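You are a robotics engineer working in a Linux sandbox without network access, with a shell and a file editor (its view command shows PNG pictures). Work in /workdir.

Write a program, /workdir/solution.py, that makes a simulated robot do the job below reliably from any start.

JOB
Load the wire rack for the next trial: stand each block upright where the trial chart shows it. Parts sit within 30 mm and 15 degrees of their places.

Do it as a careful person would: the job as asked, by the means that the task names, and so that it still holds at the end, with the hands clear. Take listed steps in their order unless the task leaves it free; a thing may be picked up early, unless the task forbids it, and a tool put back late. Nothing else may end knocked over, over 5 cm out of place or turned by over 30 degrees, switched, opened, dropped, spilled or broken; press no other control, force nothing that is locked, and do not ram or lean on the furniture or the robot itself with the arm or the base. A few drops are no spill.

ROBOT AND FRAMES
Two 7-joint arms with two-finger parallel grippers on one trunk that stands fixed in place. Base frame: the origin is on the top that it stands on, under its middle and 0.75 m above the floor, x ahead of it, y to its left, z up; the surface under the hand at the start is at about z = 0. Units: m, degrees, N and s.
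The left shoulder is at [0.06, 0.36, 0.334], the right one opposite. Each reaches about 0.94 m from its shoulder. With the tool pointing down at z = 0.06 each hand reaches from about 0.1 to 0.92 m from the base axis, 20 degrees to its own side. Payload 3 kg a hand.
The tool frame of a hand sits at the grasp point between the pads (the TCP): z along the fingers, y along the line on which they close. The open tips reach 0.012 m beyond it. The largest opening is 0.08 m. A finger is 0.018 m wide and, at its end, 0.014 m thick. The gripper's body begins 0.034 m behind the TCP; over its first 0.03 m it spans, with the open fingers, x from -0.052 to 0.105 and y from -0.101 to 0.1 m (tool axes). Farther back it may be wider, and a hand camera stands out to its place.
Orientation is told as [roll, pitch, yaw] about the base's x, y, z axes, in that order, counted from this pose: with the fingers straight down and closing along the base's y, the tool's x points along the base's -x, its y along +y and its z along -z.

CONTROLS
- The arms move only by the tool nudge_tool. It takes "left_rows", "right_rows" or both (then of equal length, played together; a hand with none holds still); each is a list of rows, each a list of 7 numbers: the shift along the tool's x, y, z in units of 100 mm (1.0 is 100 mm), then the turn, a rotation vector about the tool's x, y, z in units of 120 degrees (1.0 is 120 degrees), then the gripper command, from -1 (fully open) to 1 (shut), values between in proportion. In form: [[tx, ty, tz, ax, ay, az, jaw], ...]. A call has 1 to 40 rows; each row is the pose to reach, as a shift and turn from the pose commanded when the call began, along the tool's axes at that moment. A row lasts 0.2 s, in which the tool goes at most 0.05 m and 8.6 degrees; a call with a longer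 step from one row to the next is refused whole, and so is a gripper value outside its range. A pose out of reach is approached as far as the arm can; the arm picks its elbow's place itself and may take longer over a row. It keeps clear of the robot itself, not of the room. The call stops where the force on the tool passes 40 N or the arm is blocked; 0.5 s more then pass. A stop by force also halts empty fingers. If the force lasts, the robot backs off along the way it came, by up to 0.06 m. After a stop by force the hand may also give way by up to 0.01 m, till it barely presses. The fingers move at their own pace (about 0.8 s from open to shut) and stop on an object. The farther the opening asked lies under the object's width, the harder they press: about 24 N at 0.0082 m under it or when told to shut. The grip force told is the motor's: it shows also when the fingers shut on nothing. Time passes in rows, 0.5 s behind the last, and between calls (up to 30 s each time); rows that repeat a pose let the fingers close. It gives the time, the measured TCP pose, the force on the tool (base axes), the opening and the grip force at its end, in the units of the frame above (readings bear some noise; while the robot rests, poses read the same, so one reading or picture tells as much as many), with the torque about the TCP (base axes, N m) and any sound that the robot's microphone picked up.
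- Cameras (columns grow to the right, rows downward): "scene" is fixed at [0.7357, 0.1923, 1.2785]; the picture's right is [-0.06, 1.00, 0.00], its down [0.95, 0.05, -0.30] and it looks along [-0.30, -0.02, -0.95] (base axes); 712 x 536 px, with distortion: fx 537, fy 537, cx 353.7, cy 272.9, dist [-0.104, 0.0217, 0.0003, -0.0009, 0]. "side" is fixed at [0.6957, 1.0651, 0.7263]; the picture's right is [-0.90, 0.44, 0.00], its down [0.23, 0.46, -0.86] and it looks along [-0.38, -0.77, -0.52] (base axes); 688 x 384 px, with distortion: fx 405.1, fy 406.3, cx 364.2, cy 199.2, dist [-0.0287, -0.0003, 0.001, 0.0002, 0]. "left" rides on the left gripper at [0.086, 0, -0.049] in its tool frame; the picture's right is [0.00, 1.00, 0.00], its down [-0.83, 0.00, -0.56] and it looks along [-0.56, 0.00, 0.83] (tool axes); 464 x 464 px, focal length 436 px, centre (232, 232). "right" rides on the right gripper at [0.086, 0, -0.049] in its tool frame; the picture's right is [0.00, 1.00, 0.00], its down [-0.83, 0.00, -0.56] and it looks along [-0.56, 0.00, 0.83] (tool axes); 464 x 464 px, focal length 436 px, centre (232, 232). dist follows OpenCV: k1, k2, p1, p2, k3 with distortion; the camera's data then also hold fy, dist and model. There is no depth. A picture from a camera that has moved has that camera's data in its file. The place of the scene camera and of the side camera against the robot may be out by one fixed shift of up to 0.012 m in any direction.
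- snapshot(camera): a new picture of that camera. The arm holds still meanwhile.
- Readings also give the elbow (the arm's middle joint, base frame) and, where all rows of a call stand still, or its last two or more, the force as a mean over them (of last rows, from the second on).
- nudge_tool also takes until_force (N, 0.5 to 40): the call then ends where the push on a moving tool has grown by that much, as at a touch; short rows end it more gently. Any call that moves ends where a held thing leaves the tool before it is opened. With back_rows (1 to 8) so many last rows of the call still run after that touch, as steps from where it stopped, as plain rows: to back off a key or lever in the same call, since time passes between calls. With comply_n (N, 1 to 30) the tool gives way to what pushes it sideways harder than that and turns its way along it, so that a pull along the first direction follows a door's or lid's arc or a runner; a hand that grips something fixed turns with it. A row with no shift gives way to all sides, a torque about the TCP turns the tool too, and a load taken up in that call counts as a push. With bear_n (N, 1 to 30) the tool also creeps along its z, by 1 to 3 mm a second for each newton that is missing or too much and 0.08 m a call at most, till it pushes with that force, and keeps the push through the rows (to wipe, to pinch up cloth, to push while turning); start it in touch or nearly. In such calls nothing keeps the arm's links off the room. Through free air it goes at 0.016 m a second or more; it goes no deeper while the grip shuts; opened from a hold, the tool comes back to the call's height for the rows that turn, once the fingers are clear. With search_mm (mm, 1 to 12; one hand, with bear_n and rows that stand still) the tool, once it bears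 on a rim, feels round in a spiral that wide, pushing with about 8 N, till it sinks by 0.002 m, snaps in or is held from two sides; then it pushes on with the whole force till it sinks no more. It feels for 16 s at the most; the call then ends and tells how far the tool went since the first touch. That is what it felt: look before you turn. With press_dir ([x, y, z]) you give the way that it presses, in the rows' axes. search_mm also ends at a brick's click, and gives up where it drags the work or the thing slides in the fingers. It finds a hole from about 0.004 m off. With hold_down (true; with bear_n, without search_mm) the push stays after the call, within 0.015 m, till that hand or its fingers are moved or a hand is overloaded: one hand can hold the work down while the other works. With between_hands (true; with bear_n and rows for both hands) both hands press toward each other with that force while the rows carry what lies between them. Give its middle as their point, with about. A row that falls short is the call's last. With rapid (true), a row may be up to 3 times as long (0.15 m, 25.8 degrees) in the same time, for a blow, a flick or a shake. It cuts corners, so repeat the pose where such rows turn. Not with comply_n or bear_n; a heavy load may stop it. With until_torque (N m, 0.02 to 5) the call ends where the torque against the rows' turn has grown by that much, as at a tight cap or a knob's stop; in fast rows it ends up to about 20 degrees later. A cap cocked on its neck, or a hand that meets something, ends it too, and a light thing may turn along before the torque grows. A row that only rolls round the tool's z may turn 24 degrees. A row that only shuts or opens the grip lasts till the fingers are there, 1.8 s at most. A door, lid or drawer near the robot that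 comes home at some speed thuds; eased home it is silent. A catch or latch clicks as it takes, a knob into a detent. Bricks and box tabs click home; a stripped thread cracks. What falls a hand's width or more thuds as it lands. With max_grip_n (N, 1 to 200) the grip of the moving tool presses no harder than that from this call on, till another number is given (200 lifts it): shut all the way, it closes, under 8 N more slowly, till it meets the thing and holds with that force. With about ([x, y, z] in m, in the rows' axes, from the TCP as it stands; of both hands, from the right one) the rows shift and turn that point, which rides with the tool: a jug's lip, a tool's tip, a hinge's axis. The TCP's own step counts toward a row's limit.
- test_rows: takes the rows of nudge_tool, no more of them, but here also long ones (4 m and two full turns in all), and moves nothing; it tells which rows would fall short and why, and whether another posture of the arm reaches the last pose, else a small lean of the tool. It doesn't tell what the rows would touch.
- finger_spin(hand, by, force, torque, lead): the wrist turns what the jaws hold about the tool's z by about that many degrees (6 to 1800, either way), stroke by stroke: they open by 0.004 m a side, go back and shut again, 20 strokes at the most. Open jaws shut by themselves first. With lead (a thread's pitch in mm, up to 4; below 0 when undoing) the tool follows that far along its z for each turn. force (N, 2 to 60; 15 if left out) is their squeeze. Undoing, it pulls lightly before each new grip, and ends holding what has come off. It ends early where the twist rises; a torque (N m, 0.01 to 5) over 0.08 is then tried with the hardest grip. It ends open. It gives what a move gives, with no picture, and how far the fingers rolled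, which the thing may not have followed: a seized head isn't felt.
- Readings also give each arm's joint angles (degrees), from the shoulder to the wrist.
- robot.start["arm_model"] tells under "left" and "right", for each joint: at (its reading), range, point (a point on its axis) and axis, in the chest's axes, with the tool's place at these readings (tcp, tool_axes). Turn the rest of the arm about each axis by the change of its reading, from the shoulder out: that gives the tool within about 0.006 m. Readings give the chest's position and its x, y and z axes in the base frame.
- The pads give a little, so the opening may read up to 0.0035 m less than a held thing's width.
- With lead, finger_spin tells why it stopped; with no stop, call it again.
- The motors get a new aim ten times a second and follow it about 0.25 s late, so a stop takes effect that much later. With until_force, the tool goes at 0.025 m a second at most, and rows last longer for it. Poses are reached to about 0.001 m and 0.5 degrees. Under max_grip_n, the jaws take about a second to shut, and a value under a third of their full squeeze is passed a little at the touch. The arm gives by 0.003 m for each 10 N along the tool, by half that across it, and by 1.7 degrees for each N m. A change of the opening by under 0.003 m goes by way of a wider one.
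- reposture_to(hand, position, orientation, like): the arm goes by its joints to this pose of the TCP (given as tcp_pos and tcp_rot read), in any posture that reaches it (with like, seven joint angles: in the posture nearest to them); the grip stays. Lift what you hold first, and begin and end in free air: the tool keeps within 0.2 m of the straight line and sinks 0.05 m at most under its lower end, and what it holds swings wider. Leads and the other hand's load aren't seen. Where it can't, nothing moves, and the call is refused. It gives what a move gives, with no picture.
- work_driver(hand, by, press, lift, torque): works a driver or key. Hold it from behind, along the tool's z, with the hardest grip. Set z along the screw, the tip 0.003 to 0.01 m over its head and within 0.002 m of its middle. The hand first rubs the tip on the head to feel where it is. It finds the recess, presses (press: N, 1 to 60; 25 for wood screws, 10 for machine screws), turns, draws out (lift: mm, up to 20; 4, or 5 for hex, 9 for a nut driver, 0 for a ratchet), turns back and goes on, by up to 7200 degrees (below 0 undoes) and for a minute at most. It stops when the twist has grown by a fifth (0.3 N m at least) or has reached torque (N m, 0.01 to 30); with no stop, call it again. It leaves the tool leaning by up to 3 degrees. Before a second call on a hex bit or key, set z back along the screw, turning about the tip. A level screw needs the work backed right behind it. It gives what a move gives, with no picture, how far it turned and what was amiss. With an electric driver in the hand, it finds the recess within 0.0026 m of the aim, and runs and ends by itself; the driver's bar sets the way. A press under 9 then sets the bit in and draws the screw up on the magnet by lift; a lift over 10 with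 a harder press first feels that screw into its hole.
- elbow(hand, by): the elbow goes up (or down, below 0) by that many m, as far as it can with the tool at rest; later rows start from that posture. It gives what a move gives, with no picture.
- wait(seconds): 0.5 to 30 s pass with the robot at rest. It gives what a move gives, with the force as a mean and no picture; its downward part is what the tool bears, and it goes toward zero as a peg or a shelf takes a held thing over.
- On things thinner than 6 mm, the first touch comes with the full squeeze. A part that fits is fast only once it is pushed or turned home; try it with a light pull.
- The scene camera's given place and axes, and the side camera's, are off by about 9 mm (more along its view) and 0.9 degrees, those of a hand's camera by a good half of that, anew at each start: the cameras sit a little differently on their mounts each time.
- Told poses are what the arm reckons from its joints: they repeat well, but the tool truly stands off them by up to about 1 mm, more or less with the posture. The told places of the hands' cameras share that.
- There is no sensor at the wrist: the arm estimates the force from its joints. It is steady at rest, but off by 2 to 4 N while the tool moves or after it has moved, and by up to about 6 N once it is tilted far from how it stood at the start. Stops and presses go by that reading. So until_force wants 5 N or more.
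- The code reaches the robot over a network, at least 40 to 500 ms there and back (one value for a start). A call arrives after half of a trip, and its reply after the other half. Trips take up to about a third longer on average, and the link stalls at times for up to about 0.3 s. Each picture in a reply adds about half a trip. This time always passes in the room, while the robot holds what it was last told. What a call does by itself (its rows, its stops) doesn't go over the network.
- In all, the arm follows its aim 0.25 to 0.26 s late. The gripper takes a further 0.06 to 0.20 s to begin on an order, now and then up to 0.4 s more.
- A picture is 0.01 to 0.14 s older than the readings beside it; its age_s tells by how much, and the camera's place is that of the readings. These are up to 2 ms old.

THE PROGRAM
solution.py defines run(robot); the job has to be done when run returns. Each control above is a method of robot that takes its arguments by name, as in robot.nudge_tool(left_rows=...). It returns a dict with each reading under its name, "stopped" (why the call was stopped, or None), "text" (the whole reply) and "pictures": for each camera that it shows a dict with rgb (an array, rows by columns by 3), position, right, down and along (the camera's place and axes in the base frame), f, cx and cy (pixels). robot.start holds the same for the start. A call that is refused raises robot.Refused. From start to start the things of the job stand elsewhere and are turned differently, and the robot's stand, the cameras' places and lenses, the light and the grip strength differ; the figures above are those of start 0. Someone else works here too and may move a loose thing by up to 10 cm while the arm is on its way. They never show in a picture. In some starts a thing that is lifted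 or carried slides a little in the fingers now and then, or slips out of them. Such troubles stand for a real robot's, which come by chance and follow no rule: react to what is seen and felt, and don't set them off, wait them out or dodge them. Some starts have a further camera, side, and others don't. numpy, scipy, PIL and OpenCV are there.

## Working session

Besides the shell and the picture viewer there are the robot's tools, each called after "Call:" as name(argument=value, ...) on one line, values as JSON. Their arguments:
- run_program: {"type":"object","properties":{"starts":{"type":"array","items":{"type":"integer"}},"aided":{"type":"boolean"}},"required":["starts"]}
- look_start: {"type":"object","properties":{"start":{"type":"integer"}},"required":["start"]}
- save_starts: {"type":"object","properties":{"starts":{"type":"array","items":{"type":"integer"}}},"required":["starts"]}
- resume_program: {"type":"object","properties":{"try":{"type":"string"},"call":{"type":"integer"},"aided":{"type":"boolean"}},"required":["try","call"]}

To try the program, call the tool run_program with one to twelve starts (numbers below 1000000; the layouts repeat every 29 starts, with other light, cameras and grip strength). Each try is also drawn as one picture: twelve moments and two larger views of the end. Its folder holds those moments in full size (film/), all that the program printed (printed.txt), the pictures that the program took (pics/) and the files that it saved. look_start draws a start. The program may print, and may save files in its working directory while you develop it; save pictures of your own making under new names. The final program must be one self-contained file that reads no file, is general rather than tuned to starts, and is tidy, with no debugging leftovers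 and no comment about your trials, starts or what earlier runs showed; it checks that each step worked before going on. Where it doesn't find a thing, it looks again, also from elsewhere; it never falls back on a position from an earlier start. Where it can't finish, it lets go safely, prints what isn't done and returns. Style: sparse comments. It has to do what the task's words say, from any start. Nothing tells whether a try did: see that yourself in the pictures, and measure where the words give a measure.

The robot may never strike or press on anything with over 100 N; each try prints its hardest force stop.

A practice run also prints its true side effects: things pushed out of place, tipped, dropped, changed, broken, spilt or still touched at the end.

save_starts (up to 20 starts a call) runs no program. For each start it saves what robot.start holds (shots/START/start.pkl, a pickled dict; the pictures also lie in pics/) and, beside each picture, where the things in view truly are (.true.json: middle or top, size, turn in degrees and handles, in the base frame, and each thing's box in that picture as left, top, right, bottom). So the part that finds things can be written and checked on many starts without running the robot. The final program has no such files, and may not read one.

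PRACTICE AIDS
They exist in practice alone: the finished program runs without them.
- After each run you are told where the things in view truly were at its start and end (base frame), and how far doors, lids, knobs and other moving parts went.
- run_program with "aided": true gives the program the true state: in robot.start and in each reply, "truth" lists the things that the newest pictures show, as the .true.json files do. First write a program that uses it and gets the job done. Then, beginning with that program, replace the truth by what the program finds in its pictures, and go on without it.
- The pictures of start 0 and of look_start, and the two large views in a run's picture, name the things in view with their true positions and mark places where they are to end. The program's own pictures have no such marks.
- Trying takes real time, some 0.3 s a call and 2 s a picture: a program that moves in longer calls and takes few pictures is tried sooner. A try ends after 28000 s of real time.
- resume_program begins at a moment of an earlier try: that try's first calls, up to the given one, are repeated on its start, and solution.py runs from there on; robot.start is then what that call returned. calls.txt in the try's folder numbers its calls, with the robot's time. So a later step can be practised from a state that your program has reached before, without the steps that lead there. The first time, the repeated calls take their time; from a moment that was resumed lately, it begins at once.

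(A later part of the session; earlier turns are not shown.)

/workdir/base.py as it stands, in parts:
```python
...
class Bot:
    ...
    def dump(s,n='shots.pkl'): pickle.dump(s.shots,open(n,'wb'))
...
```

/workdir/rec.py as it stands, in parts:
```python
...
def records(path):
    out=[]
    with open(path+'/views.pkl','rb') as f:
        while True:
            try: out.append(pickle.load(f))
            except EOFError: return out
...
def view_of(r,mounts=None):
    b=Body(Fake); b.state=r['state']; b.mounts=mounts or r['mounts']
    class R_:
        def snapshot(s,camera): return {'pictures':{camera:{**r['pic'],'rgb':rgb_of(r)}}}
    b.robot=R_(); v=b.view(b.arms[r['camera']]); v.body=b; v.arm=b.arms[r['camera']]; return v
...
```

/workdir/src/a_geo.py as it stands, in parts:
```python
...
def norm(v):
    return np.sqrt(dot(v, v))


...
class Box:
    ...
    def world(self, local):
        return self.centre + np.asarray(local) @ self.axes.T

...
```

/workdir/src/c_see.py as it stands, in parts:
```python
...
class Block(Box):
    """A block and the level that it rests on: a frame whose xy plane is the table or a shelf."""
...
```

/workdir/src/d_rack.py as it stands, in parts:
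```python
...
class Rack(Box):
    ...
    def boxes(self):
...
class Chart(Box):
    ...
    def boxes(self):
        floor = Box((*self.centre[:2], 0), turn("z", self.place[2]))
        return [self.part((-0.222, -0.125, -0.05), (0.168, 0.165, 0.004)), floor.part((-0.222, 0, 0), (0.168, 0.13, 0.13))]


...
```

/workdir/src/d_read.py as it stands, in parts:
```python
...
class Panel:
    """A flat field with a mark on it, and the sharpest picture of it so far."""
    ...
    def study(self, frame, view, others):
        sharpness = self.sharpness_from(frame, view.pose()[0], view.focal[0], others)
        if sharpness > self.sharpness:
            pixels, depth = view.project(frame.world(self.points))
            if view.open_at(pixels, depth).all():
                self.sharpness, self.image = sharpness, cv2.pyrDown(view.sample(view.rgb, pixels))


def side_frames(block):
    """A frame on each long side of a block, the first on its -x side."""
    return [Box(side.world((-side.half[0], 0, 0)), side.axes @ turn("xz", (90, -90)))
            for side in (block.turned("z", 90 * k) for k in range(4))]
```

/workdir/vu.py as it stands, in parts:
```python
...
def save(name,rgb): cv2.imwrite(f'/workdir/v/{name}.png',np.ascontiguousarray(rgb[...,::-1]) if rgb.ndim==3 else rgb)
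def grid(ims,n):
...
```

Call:
run_program(starts=[30,31,33,34,36,37,39,43], aided=true)

```text
start 30: the program crashed; ended at 292 s after 114 calls; force stops 0; side effects: none; picture: runs/009_start30/film.png
truly, at the start (base frame, m): block middle [0.189, -0.169, 0.052], turned -25.0 degrees; block middle [0.383, 0.25, 0.052], turned -13.0 degrees; block middle [0.254, -0.339, 0.052], turned -30.0 degrees; block middle [0.518, 0.459, 0.052], turned 39.0 degrees; block middle [0.153, -0.254, 0.05], turned -146.0 degrees; block middle [0.183, 0.43, 0.054], turned 156.0 degrees; block middle [0.136, 0.176, 0.053], turned -118.0 degrees; block middle [0.519, 0.25, 0.265], turned 8.0 degrees; block middle [0.142, -0.038, 0.052], turned -16.0 degrees; block middle [0.42, 0.433, 0.05], turned 175.0 degrees; block middle [0.292, 0.103, 0.051], turned -117.0 degrees; block middle [0.35, -0.004, 0.052], turned -162.0 degrees; wire basket rack middle [0.523, 0.101, 0.24], turned 1.0 degrees; depth camera head middle [0.359, 0.856, 0.536], turned to 0.3 degrees (shut -27.0, open 10.0); depth camera middle [0.359, 0.864, 0.475], turned -1.0 degrees; back monitor screen middle [0.316, 0.873, 0.307], turned to 0.0 degrees (shut -12.0, open 4.0)
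truly, at the end (base frame, m): block middle [0.189, -0.169, 0.052], turned -25.0 degrees; block middle [0.383, 0.25, 0.052], turned -13.0 degrees; block middle [0.254, -0.339, 0.052], turned -30.0 degrees; block middle [0.518, 0.459, 0.052], turned 39.0 degrees; block middle [0.153, -0.254, 0.05], turned -146.0 degrees; block middle [0.183, 0.43, 0.054], turned 156.0 degrees; block middle [0.136, 0.176, 0.053], turned -118.0 degrees; block middle [0.519, 0.25, 0.265], turned 8.0 degrees; block middle [0.142, -0.038, 0.052], turned -16.0 degrees; block middle [0.42, 0.433, 0.05], turned 175.0 degrees; block middle [0.292, 0.103, 0.051], turned -117.0 degrees; block middle [0.35, -0.004, 0.052], turned -162.0 degrees; wire basket rack middle [0.523, 0.101, 0.24], turned 1.0 degrees
truly, parts that move: depth camera head turns from -27 (shut) to 10 (open) degrees: 0.3 at the start, 0.3 to 0.3 on the way, 0.3 at the end; back monitor screen turns from -12 (shut) to 4 (open) degrees: 0 at the start, 0 to 0 on the way, 0 at the end; table monitor screen turns from -12 (shut) to 4 (open) degrees: 0.1 at the start, 0.1 to 0.1 on the way, 0.1 at the end
Traceback (most recent call last):
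  File "solution.py", line 5, in run
    r=Rec(robot); j=Job(r); r.job=j; ok=j.survey(); j.shelf_views(); j.body.view(j.arms[0])
                                                                     ~~~~~~~~~~~^^^^^^^^^^^
  File "/workdir/src/f_body.py", line 60, in view
    picture = self.robot.snapshot(camera=arm.name)["pictures"][arm.name]
              ~~~~~~~~~~~~~~~~~~~^^^^^^^^^^^^^^^^^
  File "/workdir/rec.py", line 12, in f
    rec=dict(n=s.n,camera=c,pic=pic,state={a:b for a,b in s.state.items() if a not in('pictures','arm_model','truth')},mounts={a:b.copy() for a,b in J.body.mounts.items()},truth=r.get('truth'),tag=[c for c in caller if c not in('view','look','look_at')][-1],callers=caller,
                                                                                                                                                                                                     ~~~~~~~~~~~~~~~~~~~~~~~~~~~~~~~~~~~~~~~~~~~~~~~~~~~~~~~~^^^^
IndexError: list index out of range

start 31: the program crashed; ended at 195 s after 98 calls; force stops 0; side effects: none; picture: runs/009_start31/film.png
truly, at the start (base frame, m): block middle [0.307, -0.116, 0.052], turned -77.0 degrees; block middle [0.312, 0.227, 0.052], turned -129.0 degrees; block middle [0.204, -0.44, 0.052], turned 140.0 degrees; block middle [0.546, 0.423, 0.052], turned -51.0 degrees; block middle [0.19, -0.232, 0.05], turned 18.0 degrees; block middle [0.322, 0.493, 0.054], turned -126.0 degrees; block middle [0.432, 0.419, 0.053], turned 130.0 degrees; block middle [0.519, 0.2, 0.265], turned 8.0 degrees; block middle [0.298, -0.326, 0.052], turned 34.0 degrees; block middle [0.214, 0.254, 0.05], turned 18.0 degrees; block middle [0.2, -0.084, 0.051], turned -179.0 degrees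; block middle [0.283, 0.041, 0.052], turned 52.0 degrees; depth camera head middle [0.359, 0.806, 0.536], turned to 0.3 degrees (shut -27.0, open 10.0); depth camera middle [0.359, 0.814, 0.475], turned -1.0 degrees; wire basket rack middle [0.523, 0.051, 0.24], turned 1.0 degrees; table monitor screen middle [0.762, 0.107, 0.329], turned to 0.1 degrees (shut -12.0, open 4.0)
truly, at the end (base frame, m): block middle [0.307, -0.116, 0.052], turned -77.0 degrees; block middle [0.312, 0.227, 0.052], turned -129.0 degrees; block middle [0.204, -0.44, 0.052], turned 140.0 degrees; block middle [0.546, 0.423, 0.052], turned -51.0 degrees; block middle [0.19, -0.232, 0.05], turned 18.0 degrees; block middle [0.322, 0.493, 0.054], turned -126.0 degrees; block middle [0.432, 0.419, 0.053], turned 130.0 degrees; block middle [0.519, 0.2, 0.265], turned 8.0 degrees; block middle [0.298, -0.326, 0.052], turned 34.0 degrees; block middle [0.214, 0.254, 0.05], turned 18.0 degrees; block middle [0.2, -0.084, 0.051], turned -179.0 degrees; block middle [0.283, 0.041, 0.052], turned 52.0 degrees; wire basket rack middle [0.523, 0.051, 0.24], turned 1.0 degrees; depth camera head middle [0.359, 0.806, 0.536], turned to 0.3 degrees (shut -27.0, open 10.0); depth camera middle [0.359, 0.814, 0.475], turned -1.0 degrees
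truly, parts that move: depth camera head turns from -27 (shut) to 10 (open) degrees: 0.3 at the start, 0.3 to 0.3 on the way, 0.3 at the end; table monitor screen turns from -12 (shut) to 4 (open) degrees: 0.1 at the start, 0.1 to 0.1 on the way, 0.1 at the end; back monitor screen turns from -12 (shut) to 4 (open) degrees: 0 at the start, 0 to 0 on the way, 0 at the end
Traceback (most recent call last):
  File "solution.py", line 5, in run
    r=Rec(robot); j=Job(r); r.job=j; ok=j.survey(); j.shelf_views(); j.body.view(j.arms[0])
                                                                     ~~~~~~~~~~~^^^^^^^^^^^
  File "/workdir/src/f_body.py", line 60, in view
    picture = self.robot.snapshot(camera=arm.name)["pictures"][arm.name]
              ~~~~~~~~~~~~~~~~~~~^^^^^^^^^^^^^^^^^
  File "/workdir/rec.py", line 12, in f
    rec=dict(n=s.n,camera=c,pic=pic,state={a:b for a,b in s.state.items() if a not in('pictures','arm_model','truth')},mounts={a:b.copy() for a,b in J.body.mounts.items()},truth=r.get('truth'),tag=[c for c in caller if c not in('view','look','look_at')][-1],callers=caller,
                                                                                                                                                                                                     ~~~~~~~~~~~~~~~~~~~~~~~~~~~~~~~~~~~~~~~~~~~~~~~~~~~~~~~~^^^^
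IndexError: list index out of range

start 33: the program crashed; ended at 217 s after 96 calls; force stops 0; side effects: none; picture: runs/009_start33/film.png
truly, at the start (base frame, m): block middle [0.134, -0.068, 0.052], turned -131.0 degrees; block middle [0.38, 0.337, 0.052], turned -16.0 degrees; block middle [0.189, -0.253, 0.052], turned 10.0 degrees; block middle [0.554, 0.521, 0.052], turned -94.0 degrees; block middle [0.114, 0.079, 0.05], turned 99.0 degrees; block middle [0.048, 0.498, 0.054], turned 180.0 degrees; block middle [0.255, 0.589, 0.053], turned 179.0 degrees; block middle [0.519, 0.35, 0.265], turned 8.0 degrees; block middle [0.373, -0.075, 0.052], turned 110.0 degrees; block middle [0.355, 0.554, 0.05], turned 157.0 degrees; block middle [0.212, 0.289, 0.051], turned -178.0 degrees; block middle [0.368, 0.196, 0.052], turned 91.0 degrees; wire basket rack middle [0.523, 0.201, 0.24], turned 1.0 degrees; table monitor screen middle [0.762, 0.257, 0.329], turned to 0.1 degrees (shut -12.0, open 4.0); table monitor power key middle [0.735, 0.011, 0.169], slid to -0.0 (shut 0.0, open 0.002)
truly, at the end (base frame, m): block middle [0.134, -0.068, 0.052], turned -131.0 degrees; block middle [0.38, 0.337, 0.052], turned -16.0 degrees; block middle [0.189, -0.253, 0.052], turned 10.0 degrees; block middle [0.554, 0.521, 0.052], turned -94.0 degrees; block middle [0.114, 0.079, 0.05], turned 99.0 degrees; block middle [0.048, 0.498, 0.054], turned 180.0 degrees; block middle [0.255, 0.589, 0.053], turned 179.0 degrees; block middle [0.519, 0.35, 0.265], turned 8.0 degrees; block middle [0.373, -0.075, 0.052], turned 110.0 degrees; block middle [0.355, 0.554, 0.05], turned 157.0 degrees; block middle [0.212, 0.289, 0.051], turned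 -178.0 degrees; block middle [0.368, 0.196, 0.052], turned 91.0 degrees; wire basket rack middle [0.523, 0.201, 0.24], turned 1.0 degrees
truly, parts that move: table monitor screen turns from -12 (shut) to 4 (open) degrees: 0.1 at the start, 0.1 to 0.1 on the way, 0.1 at the end; table monitor power key slides from 0 (shut) to 2 (open) mm: -0 at the start, -0 to -0 on the way, -0 at the end; depth camera head turns from -27 (shut) to 10 (open) degrees: 0.3 at the start, 0.3 to 0.3 on the way, 0.3 at the end; back monitor screen turns from -12 (shut) to 4 (open) degrees: 0 at the start, 0 to 0 on the way, 0 at the end
Traceback (most recent call last):
  File "solution.py", line 5, in run
    r=Rec(robot); j=Job(r); r.job=j; ok=j.survey(); j.shelf_views(); j.body.view(j.arms[0])
                                                                     ~~~~~~~~~~~^^^^^^^^^^^
  File "/workdir/src/f_body.py", line 60, in view
    picture = self.robot.snapshot(camera=arm.name)["pictures"][arm.name]
              ~~~~~~~~~~~~~~~~~~~^^^^^^^^^^^^^^^^^
  File "/workdir/rec.py", line 12, in f
    rec=dict(n=s.n,camera=c,pic=pic,state={a:b for a,b in s.state.items() if a not in('pictures','arm_model','truth')},mounts={a:b.copy() for a,b in J.body.mounts.items()},truth=r.get('truth'),tag=[c for c in caller if c not in('view','look','look_at')][-1],callers=caller,
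                                                                                                                                                                                                     ~~~~~~~~~~~~~~~~~~~~~~~~~~~~~~~~~~~~~~~~~~~~~~~~~~~~~~~~^^^^
IndexError: list index out of range

start 34: the simulator could not run this start; take another

start 36: the program crashed; ended at 228 s after 108 calls; force stops 0; side effects: none; picture: runs/009_start36/film.png
truly, at the start (base frame, m): block middle [0.357, -0.121, 0.052], turned -171.0 degrees; block middle [0.174, 0.083, 0.052], turned 168.0 degrees; block middle [0.332, -0.556, 0.052], turned -2.0 degrees; block middle [0.451, 0.383, 0.052], turned -146.0 degrees; block middle [0.235, -0.163, 0.05], turned -171.0 degrees; block middle [0.204, 0.385, 0.054], turned 9.0 degrees; block middle [0.263, 0.003, 0.053], turned -116.0 degrees; block middle [0.519, 0.15, 0.265], turned 8.0 degrees; block middle [0.219, -0.41, 0.052], turned 111.0 degrees; block middle [0.337, 0.406, 0.05], turned -178.0 degrees; block middle [0.291, 0.221, 0.051], turned -133.0 degrees; block middle [0.315, -0.263, 0.052], turned -74.0 degrees; wire basket rack middle [0.523, 0.001, 0.24], turned 1.0 degrees; depth camera head middle [0.359, 0.756, 0.536], turned to 0.3 degrees (shut -27.0, open 10.0); depth camera middle [0.359, 0.764, 0.475], turned -1.0 degrees; table monitor screen middle [0.762, 0.057, 0.329], turned to 0.1 degrees (shut -12.0, open 4.0)
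truly, at the end (base frame, m): block middle [0.357, -0.121, 0.052], turned -171.0 degrees; block middle [0.174, 0.083, 0.052], turned 168.0 degrees; block middle [0.332, -0.556, 0.052], turned -2.0 degrees; block middle [0.451, 0.383, 0.052], turned -146.0 degrees; block middle [0.235, -0.163, 0.05], turned -171.0 degrees; block middle [0.204, 0.385, 0.054], turned 9.0 degrees; block middle [0.263, 0.003, 0.053], turned -116.0 degrees; block middle [0.519, 0.15, 0.265], turned 8.0 degrees; block middle [0.219, -0.41, 0.052], turned 111.0 degrees; block middle [0.337, 0.406, 0.05], turned -178.0 degrees; block middle [0.291, 0.221, 0.051], turned -133.0 degrees; block middle [0.315, -0.263, 0.052], turned -74.0 degrees; wire basket rack middle [0.523, 0.001, 0.24], turned 1.0 degrees
truly, parts that move: depth camera head turns from -27 (shut) to 10 (open) degrees: 0.3 at the start, 0.3 to 0.3 on the way, 0.3 at the end; table monitor screen turns from -12 (shut) to 4 (open) degrees: 0.1 at the start, 0.1 to 0.1 on the way, 0.1 at the end; back monitor screen turns from -12 (shut) to 4 (open) degrees: 0 at the start, 0 to 0 on the way, 0 at the end
Traceback (most recent call last):
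  File "solution.py", line 5, in run
    r=Rec(robot); j=Job(r); r.job=j; ok=j.survey(); j.shelf_views(); j.body.view(j.arms[0])
                                                                     ~~~~~~~~~~~^^^^^^^^^^^
  File "/workdir/src/f_body.py", line 60, in view
    picture = self.robot.snapshot(camera=arm.name)["pictures"][arm.name]
              ~~~~~~~~~~~~~~~~~~~^^^^^^^^^^^^^^^^^
  File "/workdir/rec.py", line 12, in f
    rec=dict(n=s.n,camera=c,pic=pic,state={a:b for a,b in s.state.items() if a not in('pictures','arm_model','truth')},mounts={a:b.copy() for a,b in J.body.mounts.items()},truth=r.get('truth'),tag=[c for c in caller if c not in('view','look','look_at')][-1],callers=caller,
                                                                                                                                                                                                     ~~~~~~~~~~~~~~~~~~~~~~~~~~~~~~~~~~~~~~~~~~~~~~~~~~~~~~~~^^^^
IndexError: list index out of range

start 37: the program crashed; ended at 229 s after 98 calls; force stops 0; side effects: none; picture: runs/009_start37/film.png
truly, at the start (base frame, m): block middle [0.305, 0.009, 0.052], turned -134.0 degrees; block middle [0.197, 0.416, 0.052], turned 0.0 degrees; block middle [0.099, -0.155, 0.052], turned -103.0 degrees; block middle [0.526, 0.431, 0.052], turned 172.0 degrees; block middle [0.303, -0.349, 0.05], turned 133.0 degrees; block middle [0.204, 0.318, 0.054], turned 106.0 degrees; block middle [0.256, 0.499, 0.053], turned -128.0 degrees; block middle [0.519, 0.25, 0.265], turned 8.0 degrees; block middle [0.333, -0.189, 0.052], turned 118.0 degrees; block middle [0.352, 0.213, 0.05], turned -175.0 degrees; block middle [0.143, 0.054, 0.051], turned 166.0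 degrees; block middle [0.222, 0.154, 0.052], turned -55.0 degrees; depth camera head middle [0.359, 0.856, 0.536], turned to 0.3 degrees (shut -27.0, open 10.0); wire basket rack middle [0.523, 0.101, 0.24], turned 1.0 degrees; depth camera middle [0.359, 0.864, 0.475], turned -1.0 degrees
truly, at the end (base frame, m): block middle [0.305, 0.009, 0.052], turned -134.0 degrees; block middle [0.197, 0.416, 0.052], turned 0.0 degrees; block middle [0.099, -0.155, 0.052], turned -103.0 degrees; block middle [0.526, 0.431, 0.052], turned 172.0 degrees; block middle [0.303, -0.349, 0.05], turned 133.0 degrees; block middle [0.204, 0.318, 0.054], turned 106.0 degrees; block middle [0.256, 0.499, 0.053], turned -128.0 degrees; block middle [0.519, 0.25, 0.265], turned 8.0 degrees; block middle [0.333, -0.189, 0.052], turned 118.0 degrees; block middle [0.352, 0.213, 0.05], turned -175.0 degrees; block middle [0.143, 0.054, 0.051], turned 166.0 degrees; block middle [0.222, 0.154, 0.052], turned -55.0 degrees; wire basket rack middle [0.523, 0.101, 0.24], turned 1.0 degrees
truly, parts that move: depth camera head turns from -27 (shut) to 10 (open) degrees: 0.3 at the start, 0.3 to 0.3 on the way, 0.3 at the end; back monitor screen turns from -12 (shut) to 4 (open) degrees: 0 at the start, 0 to 0 on the way, 0 at the end; table monitor screen turns from -12 (shut) to 4 (open) degrees: 0.1 at the start, 0.1 to 0.1 on the way, 0.1 at the end
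Traceback (most recent call last):
  File "solution.py", line 5, in run
    r=Rec(robot); j=Job(r); r.job=j; ok=j.survey(); j.shelf_views(); j.body.view(j.arms[0])
                                                                     ~~~~~~~~~~~^^^^^^^^^^^
  File "/workdir/src/f_body.py", line 60, in view
    picture = self.robot.snapshot(camera=arm.name)["pictures"][arm.name]
              ~~~~~~~~~~~~~~~~~~~^^^^^^^^^^^^^^^^^
  File "/workdir/rec.py", line 12, in f
    rec=dict(n=s.n,camera=c,pic=pic,state={a:b for a,b in s.state.items() if a not in('pictures','arm_model','truth')},mounts={a:b.copy() for a,b in J.body.mounts.items()},truth=r.get('truth'),tag=[c for c in caller if c not in('view','look','look_at')][-1],callers=caller,
                                                                                                                                                                                                     ~~~~~~~~~~~~~~~~~~~~~~~~~~~~~~~~~~~~~~~~~~~~~~~~~~~~~~~~^^^^
IndexError: list index out of range

start 39: the program crashed; ended at 257 s after 110 calls; force stops 0; side effects: none; picture: runs/009_start39/film.png
truly, at the start (base frame, m): block middle [0.248, 0.037, 0.052], turned -90.0 degrees; block middle [0.178, 0.217, 0.052], turned 98.0 degrees; block middle [0.313, -0.168, 0.052], turned -147.0 degrees; block middle [0.491, 0.592, 0.052], turned 7.0 degrees; block middle [0.142, -0.111, 0.05], turned 55.0 degrees; block middle [0.232, 0.357, 0.054], turned -19.0 degrees; block middle [0.384, 0.506, 0.053], turned 73.0 degrees; block middle [0.519, 0.35, 0.265], turned 8.0 degrees; block middle [0.156, -0.242, 0.052], turned 54.0 degrees; block middle [0.366, 0.387, 0.05], turned -117.0 degrees; block middle [0.36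, 0.283, 0.051], turned -114.0 degrees; block middle [0.363, 0.048, 0.052], turned -73.0 degrees; wire basket rack middle [0.523, 0.201, 0.24], turned 1.0 degrees; table monitor screen middle [0.762, 0.257, 0.329], turned to 0.1 degrees (shut -12.0, open 4.0)
truly, at the end (base frame, m): block middle [0.248, 0.037, 0.052], turned -90.0 degrees; block middle [0.178, 0.217, 0.052], turned 98.0 degrees; block middle [0.313, -0.168, 0.052], turned -147.0 degrees; block middle [0.491, 0.592, 0.052], turned 7.0 degrees; block middle [0.142, -0.111, 0.05], turned 55.0 degrees; block middle [0.232, 0.357, 0.054], turned -19.0 degrees; block middle [0.384, 0.506, 0.053], turned 73.0 degrees; block middle [0.519, 0.35, 0.265], turned 8.0 degrees; block middle [0.156, -0.242, 0.052], turned 54.0 degrees; block middle [0.366, 0.387, 0.05], turned -117.0 degrees; block middle [0.36, 0.283, 0.051], turned -114.0 degrees; block middle [0.363, 0.048, 0.052], turned -73.0 degrees; wire basket rack middle [0.523, 0.201, 0.24], turned 1.0 degrees
truly, parts that move: table monitor screen turns from -12 (shut) to 4 (open) degrees: 0.1 at the start, 0.1 to 0.1 on the way, 0.1 at the end; depth camera head turns from -27 (shut) to 10 (open) degrees: 0.3 at the start, 0.3 to 0.3 on the way, 0.3 at the end; back monitor screen turns from -12 (shut) to 4 (open) degrees: 0 at the start, 0 to 0 on the way, 0 at the end
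Traceback (most recent call last):
  File "solution.py", line 5, in run
    r=Rec(robot); j=Job(r); r.job=j; ok=j.survey(); j.shelf_views(); j.body.view(j.arms[0])
                                                                     ~~~~~~~~~~~^^^^^^^^^^^
  File "/workdir/src/f_body.py", line 60, in view
    picture = self.robot.snapshot(camera=arm.name)["pictures"][arm.name]
              ~~~~~~~~~~~~~~~~~~~^^^^^^^^^^^^^^^^^
  File "/workdir/rec.py", line 12, in f
    rec=dict(n=s.n,camera=c,pic=pic,state={a:b for a,b in s.state.items() if a not in('pictures','arm_model','truth')},mounts={a:b.copy() for a,b in J.body.mounts.items()},truth=r.get('truth'),tag=[c for c in caller if c not in('view','look','look_at')][-1],callers=caller,
                                                                                                                                                                                                     ~~~~~~~~~~~~~~~~~~~~~~~~~~~~~~~~~~~~~~~~~~~~~~~~~~~~~~~~^^^^
IndexError: list index out of range

start 43: the program crashed; ended at 275 s after 116 calls; force stops 0; side effects: none; picture: runs/009_start43/film.png
truly, at the start (base frame, m): block middle [0.289, 0.22, 0.052], turned 92.0 degrees; block middle [0.225, 0.363, 0.052], turned 31.0 degrees; block middle [0.237, 0.057, 0.052], turned 155.0 degrees; block middle [0.456, 0.771, 0.052], turned -116.0 degrees; block middle [0.192, 0.241, 0.05], turned 179.0 degrees; block middle [0.27, 0.679, 0.054], turned -87.0 degrees; block middle [0.339, 0.325, 0.053], turned 169.0 degrees; block middle [0.519, 0.55, 0.265], turned 8.0 degrees; block middle [0.215, -0.111, 0.052], turned 66.0 degrees; block middle [0.171, 0.751, 0.05], turned -17.0 degrees; block middle [0.358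, 0.613, 0.051], turned 37.0 degrees; block middle [0.163, 0.466, 0.052], turned 150.0 degrees; wire basket rack middle [0.523, 0.401, 0.24], turned 1.0 degrees
truly, at the end (base frame, m): block middle [0.289, 0.22, 0.052], turned 92.0 degrees; block middle [0.225, 0.363, 0.052], turned 31.0 degrees; block middle [0.237, 0.057, 0.052], turned 155.0 degrees; block middle [0.456, 0.771, 0.052], turned -116.0 degrees; block middle [0.192, 0.241, 0.05], turned 179.0 degrees; block middle [0.27, 0.679, 0.054], turned -87.0 degrees; block middle [0.339, 0.325, 0.053], turned 169.0 degrees; block middle [0.519, 0.55, 0.265], turned 8.0 degrees; block middle [0.215, -0.111, 0.052], turned 66.0 degrees; block middle [0.171, 0.751, 0.05], turned -17.0 degrees; block middle [0.358, 0.613, 0.051], turned 37.0 degrees; block middle [0.163, 0.466, 0.052], turned 150.0 degrees; wire basket rack middle [0.523, 0.401, 0.24], turned 1.0 degrees
truly, parts that move: table monitor screen turns from -12 (shut) to 4 (open) degrees: 0.1 at the start, 0.1 to 0.1 on the way, 0.1 at the end; back monitor screen turns from -12 (shut) to 4 (open) degrees: 0 at the start, 0 to 0 on the way, 0 at the end; depth camera head turns from -27 (shut) to 10 (open) degrees: 0.3 at the start, 0.3 to 0.3 on the way, 0.3 at the end
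Traceback (most recent call last):
  File "solution.py", line 5, in run
    r=Rec(robot); j=Job(r); r.job=j; ok=j.survey(); j.shelf_views(); j.body.view(j.arms[0])
                                                                     ~~~~~~~~~~~^^^^^^^^^^^
  File "/workdir/src/f_body.py", line 60, in view
    picture = self.robot.snapshot(camera=arm.name)["pictures"][arm.name]
              ~~~~~~~~~~~~~~~~~~~^^^^^^^^^^^^^^^^^
  File "/workdir/rec.py", line 12, in f
    rec=dict(n=s.n,camera=c,pic=pic,state={a:b for a,b in s.state.items() if a not in('pictures','arm_model','truth')},mounts={a:b.copy() for a,b in J.body.mounts.items()},truth=r.get('truth'),tag=[c for c in caller if c not in('view','look','look_at')][-1],callers=caller,
                                                                                                                                                                                                     ~~~~~~~~~~~~~~~~~~~~~~~~~~~~~~~~~~~~~~~~~~~~~~~~~~~~~~~~^^^^
IndexError: list index out of range
```

```bash
cd /workdir && sed -i "s/tag=\[c for c in caller if c not in('view','look','look_at')\]\[-1\]/tag=(['-']+[c for c in caller if c not in('view','look','look_at')])[-1]/" rec.py && cat runs/009*/log.txt | cut -c1-400; cat > t29.py <<'EOF'
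from rec import *
def scene_of(r):
    rack=Rack(*r['rack']); B=[]
    for c,a,h,slot,l in r['blocks']:
        b=Block(c,a,TABLE if l<0 else rack.shelves[l],h); b.slot=slot; B.append(b)
    return rack,Chart(*r['chart']),B
def full_truth(R):
    return next([t for t in r['truth'] if t['name']=='block'] for r in R if sum(t['name']=='block' for t in r['truth'])==12)
if __name__=='__main__':
  D=[]
  for run in sorted(glob.glob('runs/009*')):
    if not os.path.exists(run+'/views.pkl'): continue
    R=records(run); m=R[-1]['mounts']; rack,chart,B=scene_of(R[-1]); V=[view_of(r,m) for r in R if r['tag']!='shelf_views']
    T=full_truth(R); C=np.array([t['centre'] for t in T])
    tiles=[Panel(0.015,0.018) for _ in TILES]
    for v in V:
        for t,at in zip(tiles,chart.world(TILES)): t.study(Box(at,chart.axes),v,B+[rack])
    S={}
    for b in B:
        sides=[Panel(0.02,0.03) for _ in range(4)]
        for v in V:
            for p,f in zip(sides,side_frames(b)): p.study(f,v,[o for o in B if o is not b]+rack.boxes())
        S[norm(C-b.centre).argmin()]=[(p.sharpness,p.image) for p in sides]
    tags=[r['tag'] for r in R]
    print(run,len(B),len(S),'err',max(norm(C-b.centre).min() for b in B).round(4),{t:tags.count(t) for t in set(tags)},min(t.sharpness for t in tiles).round(1),np.sort([sorted(s[0] for s in S[k])[2] for k in S])[:3].round(1))
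    D.append(([t.image for t in tiles],S))
  pickle.dump(D,open('labels.pkl','wb'))
  ims=[]
  for tiles,S in D:
    for k in range(12):
        two=sorted(S[k],key=lambda s:-s[0])[:2]; im=np.zeros((62,114,3),np.uint8)
        im[:36,:30]=tiles[k]; im[:60,31:71]=two[0][1][:60,:40]; im[:60,72:112]=two[1][1][:60,:40]; ims.append(cv2.resize(im,None,fx=1.4,fy=1.4))
  save('a',grid(ims,12))
EOF
OMP_NUM_THREADS=1 python t29.py
```

```text
65 nudge_tool ['go_to', 'travel', 'move'] {} time_s: 152.4
left_tcp_pos: [0.3207, 0.5196, 0.6597]
left_tcp_rot: [0.0, -0.1, 0.0]
left_force: [1.2, -0.1, 1.0]
left_ft_torque: [-0.02, 0.09, 0.03]
left_finger_gap: 0.0799
left_finger_force: 0.1
left_joint angles: [5.4, -37.0, -18.8, 100.3, -12.3, 114.6, -14.9]
left_elbow: [-0.0649, 0.398, 0.6332]
right_tcp_pos: [0.3166, -0.5181, 0.6626]
right_tcp_rot: [0.0, -0.4, -30.2]
right_force: [1.2, 1.2, 0.1]
right_ft_torque: [-0.1, 0.12, -0.13]
right_finger_gap: 0.0799
right_finger_force: 0.1
right_joint angles: [59.7, -56.7, -30.6, 96.6, -34.6, 130.4, 47.8]
right_elbow: [-0.0172, -0.576, 0.5669]
righ
runs/009_start30 12 12 err 0.004 {'read_chart': 1, 'inspect': 14, 'overview': 14, 'shelf_views': 2} 0.5 [0.9 1.  1.1]
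runs/009_start31 12 12 err 0.0022 {'read_chart': 1, 'inspect': 14, 'overview': 14, 'shelf_views': 2} 0.5 [0.5 0.9 0.9]
runs/009_start33 12 12 err 0.0036 {'read_chart': 1, 'inspect': 12, 'overview': 14, 'shelf_views': 2} 0.5 [0.9 0.9 1. ]
runs/009_start36 12 12 err 0.0033 {'read_chart': 1, 'inspect': 15, 'overview': 14, 'shelf_views': 2} 0.7 [1.  1.1 1.1]
runs/009_start37 12 12 err 0.0025 {'read_chart': 1, 'inspect': 14, 'overview': 14, 'shelf_views': 2} 0.5 [0.9 1.  1. ]
runs/009_start39 12 12 err 0.0021 {'read_chart': 1, 'inspect': 13, 'overview': 14, 'shelf_views': 2} 0.5 [0.9 1.  1. ]
runs/009_start43 12 12 err 0.0029 {'read_chart': 1, 'inspect': 13, 'overview': 14, 'shelf_views': 2} 0.5 [0.5 0.9 0.9]
```

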